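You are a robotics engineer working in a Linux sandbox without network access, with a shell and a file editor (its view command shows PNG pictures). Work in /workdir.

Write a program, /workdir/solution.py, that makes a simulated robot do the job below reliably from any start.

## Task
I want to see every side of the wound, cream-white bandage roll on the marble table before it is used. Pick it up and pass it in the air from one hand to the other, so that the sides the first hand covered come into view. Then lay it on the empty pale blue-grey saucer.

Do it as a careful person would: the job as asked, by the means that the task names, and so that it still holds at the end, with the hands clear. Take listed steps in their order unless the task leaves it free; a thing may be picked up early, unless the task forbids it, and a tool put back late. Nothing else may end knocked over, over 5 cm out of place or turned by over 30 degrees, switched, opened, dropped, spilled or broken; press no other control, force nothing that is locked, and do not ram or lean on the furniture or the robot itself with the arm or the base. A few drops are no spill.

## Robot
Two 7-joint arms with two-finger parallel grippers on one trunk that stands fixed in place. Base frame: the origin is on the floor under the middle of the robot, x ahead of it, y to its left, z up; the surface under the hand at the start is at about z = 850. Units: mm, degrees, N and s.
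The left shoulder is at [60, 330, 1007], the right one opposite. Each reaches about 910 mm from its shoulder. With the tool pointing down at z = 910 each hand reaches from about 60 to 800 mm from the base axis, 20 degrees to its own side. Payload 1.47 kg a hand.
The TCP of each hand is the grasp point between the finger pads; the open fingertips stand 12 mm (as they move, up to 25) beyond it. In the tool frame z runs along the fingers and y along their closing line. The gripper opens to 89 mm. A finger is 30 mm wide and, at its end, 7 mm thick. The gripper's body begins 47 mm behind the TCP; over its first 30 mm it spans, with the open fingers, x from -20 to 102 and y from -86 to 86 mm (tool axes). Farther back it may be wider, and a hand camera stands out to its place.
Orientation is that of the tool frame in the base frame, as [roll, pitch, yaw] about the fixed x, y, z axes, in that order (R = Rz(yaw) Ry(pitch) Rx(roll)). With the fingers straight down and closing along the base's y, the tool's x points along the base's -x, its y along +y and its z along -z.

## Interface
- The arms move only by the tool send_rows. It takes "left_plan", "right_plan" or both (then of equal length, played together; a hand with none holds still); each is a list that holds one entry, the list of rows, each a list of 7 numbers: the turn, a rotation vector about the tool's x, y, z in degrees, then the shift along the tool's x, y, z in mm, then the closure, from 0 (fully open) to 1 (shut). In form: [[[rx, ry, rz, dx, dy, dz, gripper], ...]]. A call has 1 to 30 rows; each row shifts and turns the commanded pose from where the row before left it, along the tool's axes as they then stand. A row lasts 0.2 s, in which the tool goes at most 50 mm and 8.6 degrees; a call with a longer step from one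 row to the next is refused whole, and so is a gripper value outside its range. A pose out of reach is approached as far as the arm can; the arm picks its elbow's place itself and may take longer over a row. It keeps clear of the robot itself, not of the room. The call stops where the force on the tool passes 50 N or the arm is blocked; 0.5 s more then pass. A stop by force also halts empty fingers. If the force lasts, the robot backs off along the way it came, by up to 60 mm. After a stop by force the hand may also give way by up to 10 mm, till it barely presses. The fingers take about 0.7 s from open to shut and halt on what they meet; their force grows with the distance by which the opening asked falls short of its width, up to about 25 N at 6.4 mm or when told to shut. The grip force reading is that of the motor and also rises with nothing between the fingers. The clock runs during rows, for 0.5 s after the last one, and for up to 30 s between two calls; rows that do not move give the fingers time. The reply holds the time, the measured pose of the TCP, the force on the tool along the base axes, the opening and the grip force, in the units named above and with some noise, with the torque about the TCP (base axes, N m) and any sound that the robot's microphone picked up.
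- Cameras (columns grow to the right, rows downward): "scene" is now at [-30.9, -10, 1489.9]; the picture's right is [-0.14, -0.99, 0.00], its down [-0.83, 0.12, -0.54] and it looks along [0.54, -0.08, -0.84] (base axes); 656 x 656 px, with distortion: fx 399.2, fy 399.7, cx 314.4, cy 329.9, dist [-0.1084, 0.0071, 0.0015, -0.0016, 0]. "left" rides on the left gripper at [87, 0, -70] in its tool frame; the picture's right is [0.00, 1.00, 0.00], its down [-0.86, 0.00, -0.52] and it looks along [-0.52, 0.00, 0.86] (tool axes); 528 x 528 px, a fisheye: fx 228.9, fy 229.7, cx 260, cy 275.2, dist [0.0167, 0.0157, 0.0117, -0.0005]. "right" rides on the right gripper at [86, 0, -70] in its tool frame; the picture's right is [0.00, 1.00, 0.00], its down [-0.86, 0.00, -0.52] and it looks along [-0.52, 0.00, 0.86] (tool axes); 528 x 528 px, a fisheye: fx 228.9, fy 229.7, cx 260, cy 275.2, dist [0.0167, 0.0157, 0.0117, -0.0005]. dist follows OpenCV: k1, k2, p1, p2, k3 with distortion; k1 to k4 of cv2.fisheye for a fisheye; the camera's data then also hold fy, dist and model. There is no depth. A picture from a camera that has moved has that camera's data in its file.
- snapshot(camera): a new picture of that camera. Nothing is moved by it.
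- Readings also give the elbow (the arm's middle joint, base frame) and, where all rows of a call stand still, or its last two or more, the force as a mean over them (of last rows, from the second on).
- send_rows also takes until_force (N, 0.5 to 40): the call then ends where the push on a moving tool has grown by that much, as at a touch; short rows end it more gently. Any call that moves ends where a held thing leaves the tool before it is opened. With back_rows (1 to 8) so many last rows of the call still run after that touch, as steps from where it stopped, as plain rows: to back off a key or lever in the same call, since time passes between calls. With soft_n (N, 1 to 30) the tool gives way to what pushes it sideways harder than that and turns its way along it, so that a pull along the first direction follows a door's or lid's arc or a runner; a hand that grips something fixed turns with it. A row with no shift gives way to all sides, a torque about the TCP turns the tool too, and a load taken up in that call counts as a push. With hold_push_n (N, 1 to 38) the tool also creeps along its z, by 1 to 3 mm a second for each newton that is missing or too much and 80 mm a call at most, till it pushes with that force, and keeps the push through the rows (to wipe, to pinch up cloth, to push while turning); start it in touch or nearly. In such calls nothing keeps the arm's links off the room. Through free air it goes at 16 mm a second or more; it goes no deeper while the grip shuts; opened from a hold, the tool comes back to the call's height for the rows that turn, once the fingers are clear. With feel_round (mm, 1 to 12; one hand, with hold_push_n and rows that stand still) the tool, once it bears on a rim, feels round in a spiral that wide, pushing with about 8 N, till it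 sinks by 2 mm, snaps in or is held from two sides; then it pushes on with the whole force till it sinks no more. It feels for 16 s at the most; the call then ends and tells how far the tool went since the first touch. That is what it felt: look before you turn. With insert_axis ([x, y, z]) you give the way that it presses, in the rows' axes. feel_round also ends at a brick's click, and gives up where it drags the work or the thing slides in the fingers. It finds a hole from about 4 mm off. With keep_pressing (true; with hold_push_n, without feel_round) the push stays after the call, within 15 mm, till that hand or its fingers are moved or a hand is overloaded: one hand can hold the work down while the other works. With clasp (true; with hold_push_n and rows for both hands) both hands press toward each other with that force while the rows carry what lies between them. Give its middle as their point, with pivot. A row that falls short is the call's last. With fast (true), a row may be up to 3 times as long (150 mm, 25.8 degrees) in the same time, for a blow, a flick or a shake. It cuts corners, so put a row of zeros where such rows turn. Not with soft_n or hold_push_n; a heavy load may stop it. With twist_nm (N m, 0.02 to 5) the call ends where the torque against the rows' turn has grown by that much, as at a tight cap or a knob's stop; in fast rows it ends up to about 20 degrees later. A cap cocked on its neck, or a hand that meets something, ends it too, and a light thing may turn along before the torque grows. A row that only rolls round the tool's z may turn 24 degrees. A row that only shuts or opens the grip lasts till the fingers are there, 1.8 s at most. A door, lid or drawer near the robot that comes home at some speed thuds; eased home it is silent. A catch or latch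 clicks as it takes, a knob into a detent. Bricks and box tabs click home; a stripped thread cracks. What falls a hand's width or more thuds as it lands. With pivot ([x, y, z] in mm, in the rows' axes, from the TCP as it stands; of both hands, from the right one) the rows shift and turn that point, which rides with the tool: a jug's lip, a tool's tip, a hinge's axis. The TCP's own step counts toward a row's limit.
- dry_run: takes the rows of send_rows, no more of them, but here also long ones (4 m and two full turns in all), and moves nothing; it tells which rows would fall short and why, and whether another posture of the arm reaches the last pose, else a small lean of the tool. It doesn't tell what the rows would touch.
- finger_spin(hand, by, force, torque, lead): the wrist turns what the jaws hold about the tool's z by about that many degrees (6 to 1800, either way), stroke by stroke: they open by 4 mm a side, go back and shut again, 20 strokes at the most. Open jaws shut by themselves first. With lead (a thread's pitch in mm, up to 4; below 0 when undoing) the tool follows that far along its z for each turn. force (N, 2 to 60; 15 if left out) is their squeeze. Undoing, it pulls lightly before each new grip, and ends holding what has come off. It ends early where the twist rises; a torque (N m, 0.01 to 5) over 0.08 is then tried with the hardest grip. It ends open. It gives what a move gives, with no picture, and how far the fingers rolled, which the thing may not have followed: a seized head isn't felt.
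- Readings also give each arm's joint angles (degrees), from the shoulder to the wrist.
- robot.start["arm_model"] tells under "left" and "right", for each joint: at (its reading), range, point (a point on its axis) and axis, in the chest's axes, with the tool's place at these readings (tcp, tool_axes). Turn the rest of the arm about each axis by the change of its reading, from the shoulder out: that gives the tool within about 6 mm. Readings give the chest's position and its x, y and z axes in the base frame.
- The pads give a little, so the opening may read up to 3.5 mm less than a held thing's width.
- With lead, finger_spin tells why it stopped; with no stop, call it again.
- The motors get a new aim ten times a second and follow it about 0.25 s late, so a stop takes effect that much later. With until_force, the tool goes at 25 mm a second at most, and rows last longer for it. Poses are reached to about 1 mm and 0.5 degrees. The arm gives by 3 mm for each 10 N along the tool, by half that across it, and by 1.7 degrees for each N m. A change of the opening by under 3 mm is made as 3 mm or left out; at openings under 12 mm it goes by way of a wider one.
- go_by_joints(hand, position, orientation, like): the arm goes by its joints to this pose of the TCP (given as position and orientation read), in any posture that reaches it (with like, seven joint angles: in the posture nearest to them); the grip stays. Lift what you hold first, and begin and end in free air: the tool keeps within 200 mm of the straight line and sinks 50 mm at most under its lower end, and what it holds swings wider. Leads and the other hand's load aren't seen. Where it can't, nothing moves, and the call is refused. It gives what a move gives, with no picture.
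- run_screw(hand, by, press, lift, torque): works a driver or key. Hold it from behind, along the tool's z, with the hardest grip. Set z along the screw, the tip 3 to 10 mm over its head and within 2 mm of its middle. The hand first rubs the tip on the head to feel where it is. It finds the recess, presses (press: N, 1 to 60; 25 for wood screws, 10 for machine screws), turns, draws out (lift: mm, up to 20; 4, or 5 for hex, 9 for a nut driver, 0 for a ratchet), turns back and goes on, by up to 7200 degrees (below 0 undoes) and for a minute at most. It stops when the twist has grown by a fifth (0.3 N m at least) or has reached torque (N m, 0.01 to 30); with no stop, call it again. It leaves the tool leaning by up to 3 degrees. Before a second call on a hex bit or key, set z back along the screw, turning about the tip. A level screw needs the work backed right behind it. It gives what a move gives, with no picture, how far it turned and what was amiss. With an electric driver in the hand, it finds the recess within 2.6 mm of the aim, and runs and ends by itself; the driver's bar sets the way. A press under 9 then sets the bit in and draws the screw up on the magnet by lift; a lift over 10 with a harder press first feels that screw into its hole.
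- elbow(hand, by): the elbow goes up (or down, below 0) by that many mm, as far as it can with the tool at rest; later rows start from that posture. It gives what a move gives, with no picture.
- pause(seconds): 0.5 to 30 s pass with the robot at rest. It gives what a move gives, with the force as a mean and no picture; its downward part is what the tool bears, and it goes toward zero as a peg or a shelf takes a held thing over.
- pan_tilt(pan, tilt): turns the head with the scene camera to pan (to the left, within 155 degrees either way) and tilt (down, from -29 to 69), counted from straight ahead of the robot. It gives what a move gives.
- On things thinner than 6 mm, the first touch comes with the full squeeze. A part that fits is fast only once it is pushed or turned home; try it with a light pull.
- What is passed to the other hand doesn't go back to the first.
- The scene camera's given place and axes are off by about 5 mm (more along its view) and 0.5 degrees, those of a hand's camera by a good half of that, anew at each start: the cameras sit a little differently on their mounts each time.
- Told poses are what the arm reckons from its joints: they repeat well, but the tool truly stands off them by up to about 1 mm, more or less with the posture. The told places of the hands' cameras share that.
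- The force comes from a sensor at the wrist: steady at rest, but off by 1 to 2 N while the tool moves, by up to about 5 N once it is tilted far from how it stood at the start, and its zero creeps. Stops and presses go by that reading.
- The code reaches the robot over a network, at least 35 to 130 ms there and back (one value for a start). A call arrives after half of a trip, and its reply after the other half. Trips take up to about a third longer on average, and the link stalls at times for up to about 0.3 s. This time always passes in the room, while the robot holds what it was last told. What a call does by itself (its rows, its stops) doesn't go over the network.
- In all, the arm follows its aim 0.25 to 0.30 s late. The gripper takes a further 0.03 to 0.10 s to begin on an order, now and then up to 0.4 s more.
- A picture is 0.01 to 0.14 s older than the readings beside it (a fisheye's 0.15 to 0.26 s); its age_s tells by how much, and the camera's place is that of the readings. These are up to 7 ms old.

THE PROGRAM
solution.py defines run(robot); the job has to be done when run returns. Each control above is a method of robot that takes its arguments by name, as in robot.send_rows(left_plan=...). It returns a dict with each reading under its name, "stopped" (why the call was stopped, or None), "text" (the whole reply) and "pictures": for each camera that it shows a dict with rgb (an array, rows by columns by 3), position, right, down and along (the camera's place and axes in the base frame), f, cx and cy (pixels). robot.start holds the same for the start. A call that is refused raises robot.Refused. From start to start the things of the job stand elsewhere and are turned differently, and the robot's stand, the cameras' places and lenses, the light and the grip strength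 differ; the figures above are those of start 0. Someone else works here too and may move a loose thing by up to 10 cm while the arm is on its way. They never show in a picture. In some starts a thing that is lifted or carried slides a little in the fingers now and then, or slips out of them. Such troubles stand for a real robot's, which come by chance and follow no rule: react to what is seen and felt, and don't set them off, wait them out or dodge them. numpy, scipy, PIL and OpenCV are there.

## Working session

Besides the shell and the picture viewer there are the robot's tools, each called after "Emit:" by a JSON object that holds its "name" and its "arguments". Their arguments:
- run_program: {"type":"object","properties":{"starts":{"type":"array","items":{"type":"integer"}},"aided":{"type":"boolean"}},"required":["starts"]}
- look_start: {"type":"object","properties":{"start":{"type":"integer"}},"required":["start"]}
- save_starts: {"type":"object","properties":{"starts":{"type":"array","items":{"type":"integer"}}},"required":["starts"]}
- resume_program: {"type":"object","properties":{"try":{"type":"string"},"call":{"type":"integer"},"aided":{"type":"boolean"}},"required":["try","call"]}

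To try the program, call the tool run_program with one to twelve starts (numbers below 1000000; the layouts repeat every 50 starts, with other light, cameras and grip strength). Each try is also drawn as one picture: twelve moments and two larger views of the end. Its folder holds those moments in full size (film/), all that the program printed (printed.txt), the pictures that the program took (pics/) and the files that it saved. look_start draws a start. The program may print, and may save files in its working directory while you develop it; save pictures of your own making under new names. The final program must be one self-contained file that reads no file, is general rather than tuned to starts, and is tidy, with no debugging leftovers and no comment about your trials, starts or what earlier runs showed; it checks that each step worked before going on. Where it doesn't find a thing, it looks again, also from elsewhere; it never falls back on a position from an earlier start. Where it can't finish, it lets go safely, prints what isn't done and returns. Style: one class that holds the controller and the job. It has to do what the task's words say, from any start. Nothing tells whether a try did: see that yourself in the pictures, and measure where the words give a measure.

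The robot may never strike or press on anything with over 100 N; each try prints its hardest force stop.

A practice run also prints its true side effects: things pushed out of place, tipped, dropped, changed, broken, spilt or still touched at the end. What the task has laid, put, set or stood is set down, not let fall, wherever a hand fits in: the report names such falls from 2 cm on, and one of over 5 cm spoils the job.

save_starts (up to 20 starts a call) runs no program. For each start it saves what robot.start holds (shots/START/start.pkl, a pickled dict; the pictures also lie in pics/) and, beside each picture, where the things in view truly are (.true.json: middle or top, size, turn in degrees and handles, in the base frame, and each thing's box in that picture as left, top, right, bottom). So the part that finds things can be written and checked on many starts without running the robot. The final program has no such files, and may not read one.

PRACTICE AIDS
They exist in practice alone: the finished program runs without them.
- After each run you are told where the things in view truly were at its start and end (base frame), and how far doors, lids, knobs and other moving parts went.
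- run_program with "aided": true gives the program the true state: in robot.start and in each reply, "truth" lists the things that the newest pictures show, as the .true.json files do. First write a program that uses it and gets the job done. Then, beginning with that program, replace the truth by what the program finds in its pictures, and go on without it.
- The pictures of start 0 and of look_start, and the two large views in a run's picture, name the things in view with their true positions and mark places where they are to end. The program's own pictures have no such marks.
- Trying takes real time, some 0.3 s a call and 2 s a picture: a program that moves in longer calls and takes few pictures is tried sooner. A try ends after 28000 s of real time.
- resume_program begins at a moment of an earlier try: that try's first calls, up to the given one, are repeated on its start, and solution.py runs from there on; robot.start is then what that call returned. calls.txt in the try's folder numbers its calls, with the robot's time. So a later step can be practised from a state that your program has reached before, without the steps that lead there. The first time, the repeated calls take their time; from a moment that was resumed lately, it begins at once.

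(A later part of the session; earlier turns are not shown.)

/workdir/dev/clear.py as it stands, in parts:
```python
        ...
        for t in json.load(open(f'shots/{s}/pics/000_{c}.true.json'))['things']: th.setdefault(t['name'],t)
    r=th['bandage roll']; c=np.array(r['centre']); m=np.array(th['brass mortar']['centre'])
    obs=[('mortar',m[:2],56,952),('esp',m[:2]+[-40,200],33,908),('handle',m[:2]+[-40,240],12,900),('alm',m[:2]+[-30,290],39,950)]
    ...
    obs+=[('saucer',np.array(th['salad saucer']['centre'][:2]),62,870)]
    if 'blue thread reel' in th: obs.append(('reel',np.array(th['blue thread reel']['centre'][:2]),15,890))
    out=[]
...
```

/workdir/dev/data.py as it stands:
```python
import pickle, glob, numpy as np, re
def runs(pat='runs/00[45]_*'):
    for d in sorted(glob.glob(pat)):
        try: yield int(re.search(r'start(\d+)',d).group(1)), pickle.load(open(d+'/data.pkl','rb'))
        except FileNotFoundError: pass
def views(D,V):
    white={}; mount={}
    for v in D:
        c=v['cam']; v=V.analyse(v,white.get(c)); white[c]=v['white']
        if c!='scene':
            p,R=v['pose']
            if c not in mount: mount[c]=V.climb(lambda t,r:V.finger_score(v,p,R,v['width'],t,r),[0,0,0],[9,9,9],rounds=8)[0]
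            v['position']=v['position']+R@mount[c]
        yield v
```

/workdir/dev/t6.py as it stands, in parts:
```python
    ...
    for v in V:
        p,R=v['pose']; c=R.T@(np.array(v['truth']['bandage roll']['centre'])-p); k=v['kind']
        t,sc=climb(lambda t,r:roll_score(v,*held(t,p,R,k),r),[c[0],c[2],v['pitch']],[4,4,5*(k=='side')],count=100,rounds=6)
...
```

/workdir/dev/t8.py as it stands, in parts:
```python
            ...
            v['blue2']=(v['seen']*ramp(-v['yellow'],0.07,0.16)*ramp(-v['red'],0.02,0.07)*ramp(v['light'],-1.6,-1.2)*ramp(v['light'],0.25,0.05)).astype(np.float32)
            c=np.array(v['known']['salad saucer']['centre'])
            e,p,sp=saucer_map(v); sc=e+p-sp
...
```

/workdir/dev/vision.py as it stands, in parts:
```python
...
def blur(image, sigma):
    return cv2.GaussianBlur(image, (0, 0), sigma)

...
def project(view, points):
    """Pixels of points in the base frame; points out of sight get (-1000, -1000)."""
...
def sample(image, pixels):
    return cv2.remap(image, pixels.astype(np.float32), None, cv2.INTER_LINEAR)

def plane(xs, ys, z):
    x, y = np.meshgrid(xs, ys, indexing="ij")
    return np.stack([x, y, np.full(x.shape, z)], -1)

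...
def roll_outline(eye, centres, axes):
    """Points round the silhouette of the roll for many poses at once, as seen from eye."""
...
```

View /workdir/dev/a.png

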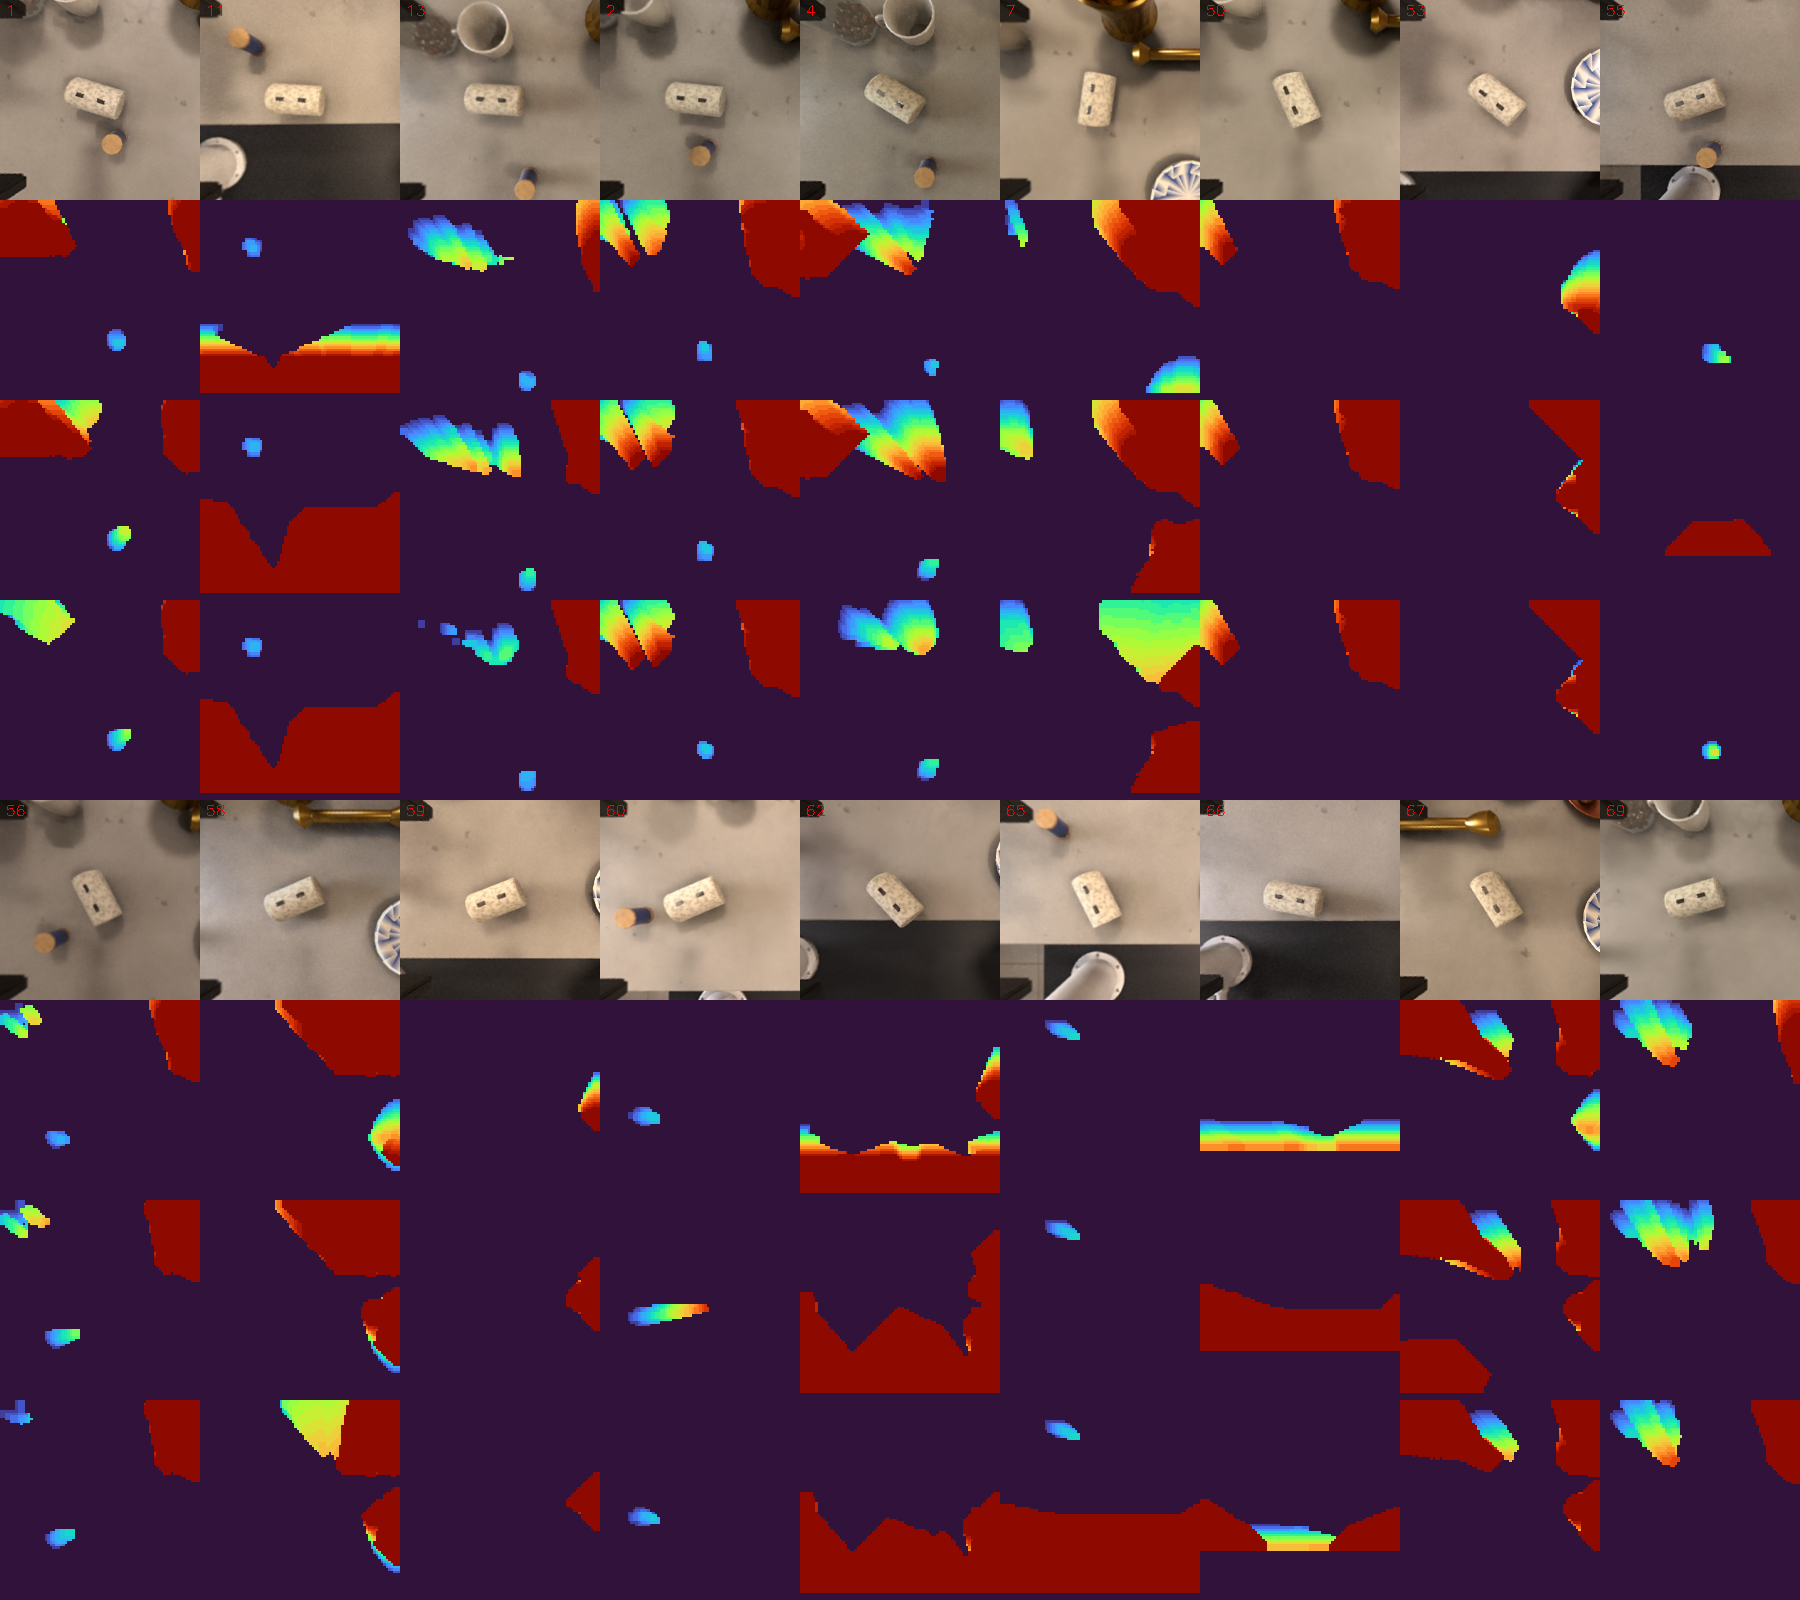

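```bash
cd /workdir; cat > dev/t10.py <<'EOF'
import sys; sys.path.insert(0,'dev')
from data import *; from vision import *; import vision
from scipy import ndimage
np.set_printoptions(precision=0,suppress=True,linewidth=200)
def upright(yaw):
    a=np.radians(yaw); x=np.array([np.cos(a),np.sin(a),0]); return np.c_[x,np.cross(-UP,x),-UP]
def bare(v):
    relief=blur(np.abs(blur(v['light'],1.0)-blur(v['light'],2.0)),1.5)
    return (v['plain']>.5)&(v['light']>-1.2)&(relief<float(sys.argv[1]))
def obstacles(vs,xy,ax):
    span=np.arange(-160,161,4.0); zs=TABLE_Z+np.arange(10,110,6.)
    cells=np.stack([plane(xy[0]+span,xy[1]+span,z) for z in zs])
    free=np.zeros(cells.shape[:3],bool)
    for v in vs:
        b=bare(v).astype(np.uint8)
        o=project(v,roll_outline(v['position'],xy[None],ax[None])).reshape(-1,2)
        own=cv2.dilate(cv2.fillConvexPoly(0*b,cv2.convexHull(o.astype(np.int32)),1),np.ones((13,13)))
        labels=cv2.connectedComponents(b|own,connectivity=4)[1].astype(np.float32)
        px=project(v,cells.reshape(-1,len(span),3)).astype(np.float32)
        hit=cv2.remap(labels,px,None,cv2.INTER_NEAREST).astype(int).reshape(free.shape)
        counts=np.bincount(hit[0].ravel(),minlength=2)
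        if counts[1:].max()<200: continue
        table=cv2.dilate((labels==1+counts[1:].argmax()).astype(np.float32),np.ones((5,5)))
        free|=sample(table,px).reshape(free.shape)>.5
    free[:,:(free[0].mean(1)>.5).argmax()+2]=True
    foot=ndimage.binary_dilation(ndimage.binary_opening(~free[0],np.ones((3,3))),iterations=int(sys.argv[2]))
    occ=ndimage.binary_opening(~free,np.ones((1,3,3)))&foot
    return cells[occ],(occ*(zs-850)[:,None,None]).max(0)
def gaps(points,p,R,w):
    q=(points-p)@R; q[:,1]=np.abs(q[:,1]); h=w/2
    boxes=np.array([[-15,15,h+8,20],[-15,15,h+14,8],[-20,20,h+22,-22],[-20,20,h+32,-36],[-20,20,h+44,-47],[-20,102,20,-47]])
    gap=np.stack([np.maximum(boxes[:,0]-q[:,:1],q[:,:1]-boxes[:,1]),q[:,1:2]-boxes[:,2],q[:,2:]-boxes[:,3]],-1)
    return np.linalg.norm(gap.clip(0),axis=-1).min(1)
def soft(d): return -5*np.log(np.exp(-d/5).sum()/10+np.exp(-40/5))
def true_pts(K):
    m=np.array(K['brass mortar']['centre']); P=[]
    obs=[(m[:2],lambda z:np.interp(z,[850,860,900,952],[45,42,42,56]),952),(m[:2]+[-40,200],lambda z:33,908),(m[:2]+[-40,240],lambda z:12,900),(m[:2]+[-30,290],lambda z:np.interp(z,[850,950],[28,39]),950)]
    obs+=[(m[:2]+[-73,-105+k],lambda z,k=k:19 if abs(k)>60 else 11,888) for k in range(-80,81,10)]
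    obs+=[(np.array(K['salad saucer']['centre'][:2]),lambda z:62,870)]
    if 'blue thread reel' in K: obs.append((np.array(K['blue thread reel']['centre'][:2]),lambda z:15,890))
    a=np.radians(np.arange(0,360,10))
    for c,r,top in obs:
        for z in np.linspace(856,top,10):
            for f in(1,.6): P.append(np.c_[c[0]+f*r(z)*np.cos(a),c[1]+f*r(z)*np.sin(a),0*a+z])
    return np.vstack(P)
ims=[]; rng=np.random.default_rng(0); res=[]
for s,D in runs():
    vs=[v for v in views(D,vision) if (v['tag'],v['cam']) in(('home','scene'),('home','left'),('above','left'),('pre','left'))]
    K=vs[-1]['known'];t=K['bandage roll']; c=np.array(t['centre']); a=np.radians(t['yaw']); ax=np.array([np.cos(a),np.sin(a),0])
    T=true_pts(K)
    def cands(c,yaw): return [(c+[0,0,up],upright(yaw+off+f),w) for w,up,off in((89,3,90),(66,8,0)) for f in(0,180)]
    out=[]; col=[]
    for n,use in enumerate((vs[:3],vs)):
        P,H=obstacles(use,c,ax)
        out.append(np.array([soft(gaps(P,*k)) for k in cands(c,t['yaw'])]))
        im=cv2.applyColorMap((H[::-1,::-1]*2).astype(np.uint8),cv2.COLORMAP_TURBO); col.append(cv2.resize(im,(200,200),interpolation=0))
        if n==0:
          for _ in range(40):
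            c2=c+np.r_[rng.uniform(-45,45,2),0]; y2=rng.uniform(0,180); R=upright(y2); q=np.abs((T-c2)@R)
            if ((q[:,0]<37.5+14)&(q[:,1]<23+14)).any(): continue
            e=[soft(gaps(P,*k)) for k in cands(c2,y2)]; tr=[gaps(T,*k).min() for k in cands(c2,y2)]
            res.append([s,tr[np.argmax(e)],max(tr),max(e)])
    span=np.linspace(160,-160,200); im=sample(vs[2]['rgb'],project(vs[2],plane(c[0]+span,c[1]+span,860)))[...,::-1].copy(); cv2.putText(im,str(s),(5,15),0,.5,(0,0,255),1)
    ims.append(np.vstack([im]+col))
    print(s,*out,'true',np.array([gaps(T,*k).min() for k in cands(c,t['yaw'])]))
res=np.array(res); print(len(res),'chosen<5',(res[:,1]<5).sum(),'best<5',(res[:,2]<5).sum()); print(res[res[:,1]<5])
cv2.imwrite('dev/a.png',np.vstack([np.hstack(ims[:9]),np.hstack(ims[9:])]))
EOF
time python dev/t10.py 0.012 2
```

```text
1 [18. 18. 10. 10.] [18. 18. 10. 10.] true [21. 21. 16. 16.]
11 [19. 19. 21. 34.] [19. 19. 21. 34.] true [50. 50. 55. 55.]
13 [29.  8.  7.  7.] [37. 11.  9.  9.] true [38. 15.  3.  3.]
2 [24. 37. 13. 13.] [24. 38. 13. 13.] true [33. 44. 16. 16.]
4 [15. 13.  8. 26.] [25. 19. 18. 27.] true [17. 15. 10. 14.]
7 [ -8.  -8. -14.  21.] [ -6.  -6. -10.  22.] true [ 4.  4.  0. 43.]
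50 [40. 36. 40. 40.] [40. 36. 40. 40.] true [64. 64. 52. 89.]
53 [27. 26. 34. 26.] [27. 27. 37. 27.] true [63. 63. 71. 71.]
55 [39. -2. 12. 12.] [39. 22. 18. 18.] true [50. 33. 19. 19.]
56 [29. 40. 24. 24.] [30. 40. 24. 24.] true [33. 51. 25. 25.]
58 [39. 19. 31. 31.] [39. 20. 32. 32.] true [71. 43. 53. 53.]
59 [36. 36. 28. 40.] [37. 37. 30. 40.] true [ 78.  78.  74. 122.]
60 [ 7.  7. 40. 27.] [ 8.  8. 40. 28.] true [18. 18. 64. 38.]
62 [25. 25. 38. 21.] [25. 25. 38. 21.] true [126.  84. 103. 103.]
65 [33. 33. 40. 30.] [33. 33. 40. 30.] true [44. 44. 99. 41.]
66 [40. 40. 40. 40.] [40. 40. 40. 40.] true [175. 203. 201. 191.]
67 [13. 13.  7. 39.] [13. 13.  8. 40.] true [34. 34. 40. 71.]
69 [40. 19. 38. 38.] [40. 26. 39. 39.] true [78. 15. 29. 29.]
657 chosen<5 3 best<5 3
[[ 4.  0.  0.  6.]
 [ 4.  0.  0. -3.]
 [ 4.  0.  0. -3.]]
real	0m25.208s
user	0m24.458s
sys	0m0.584s
```

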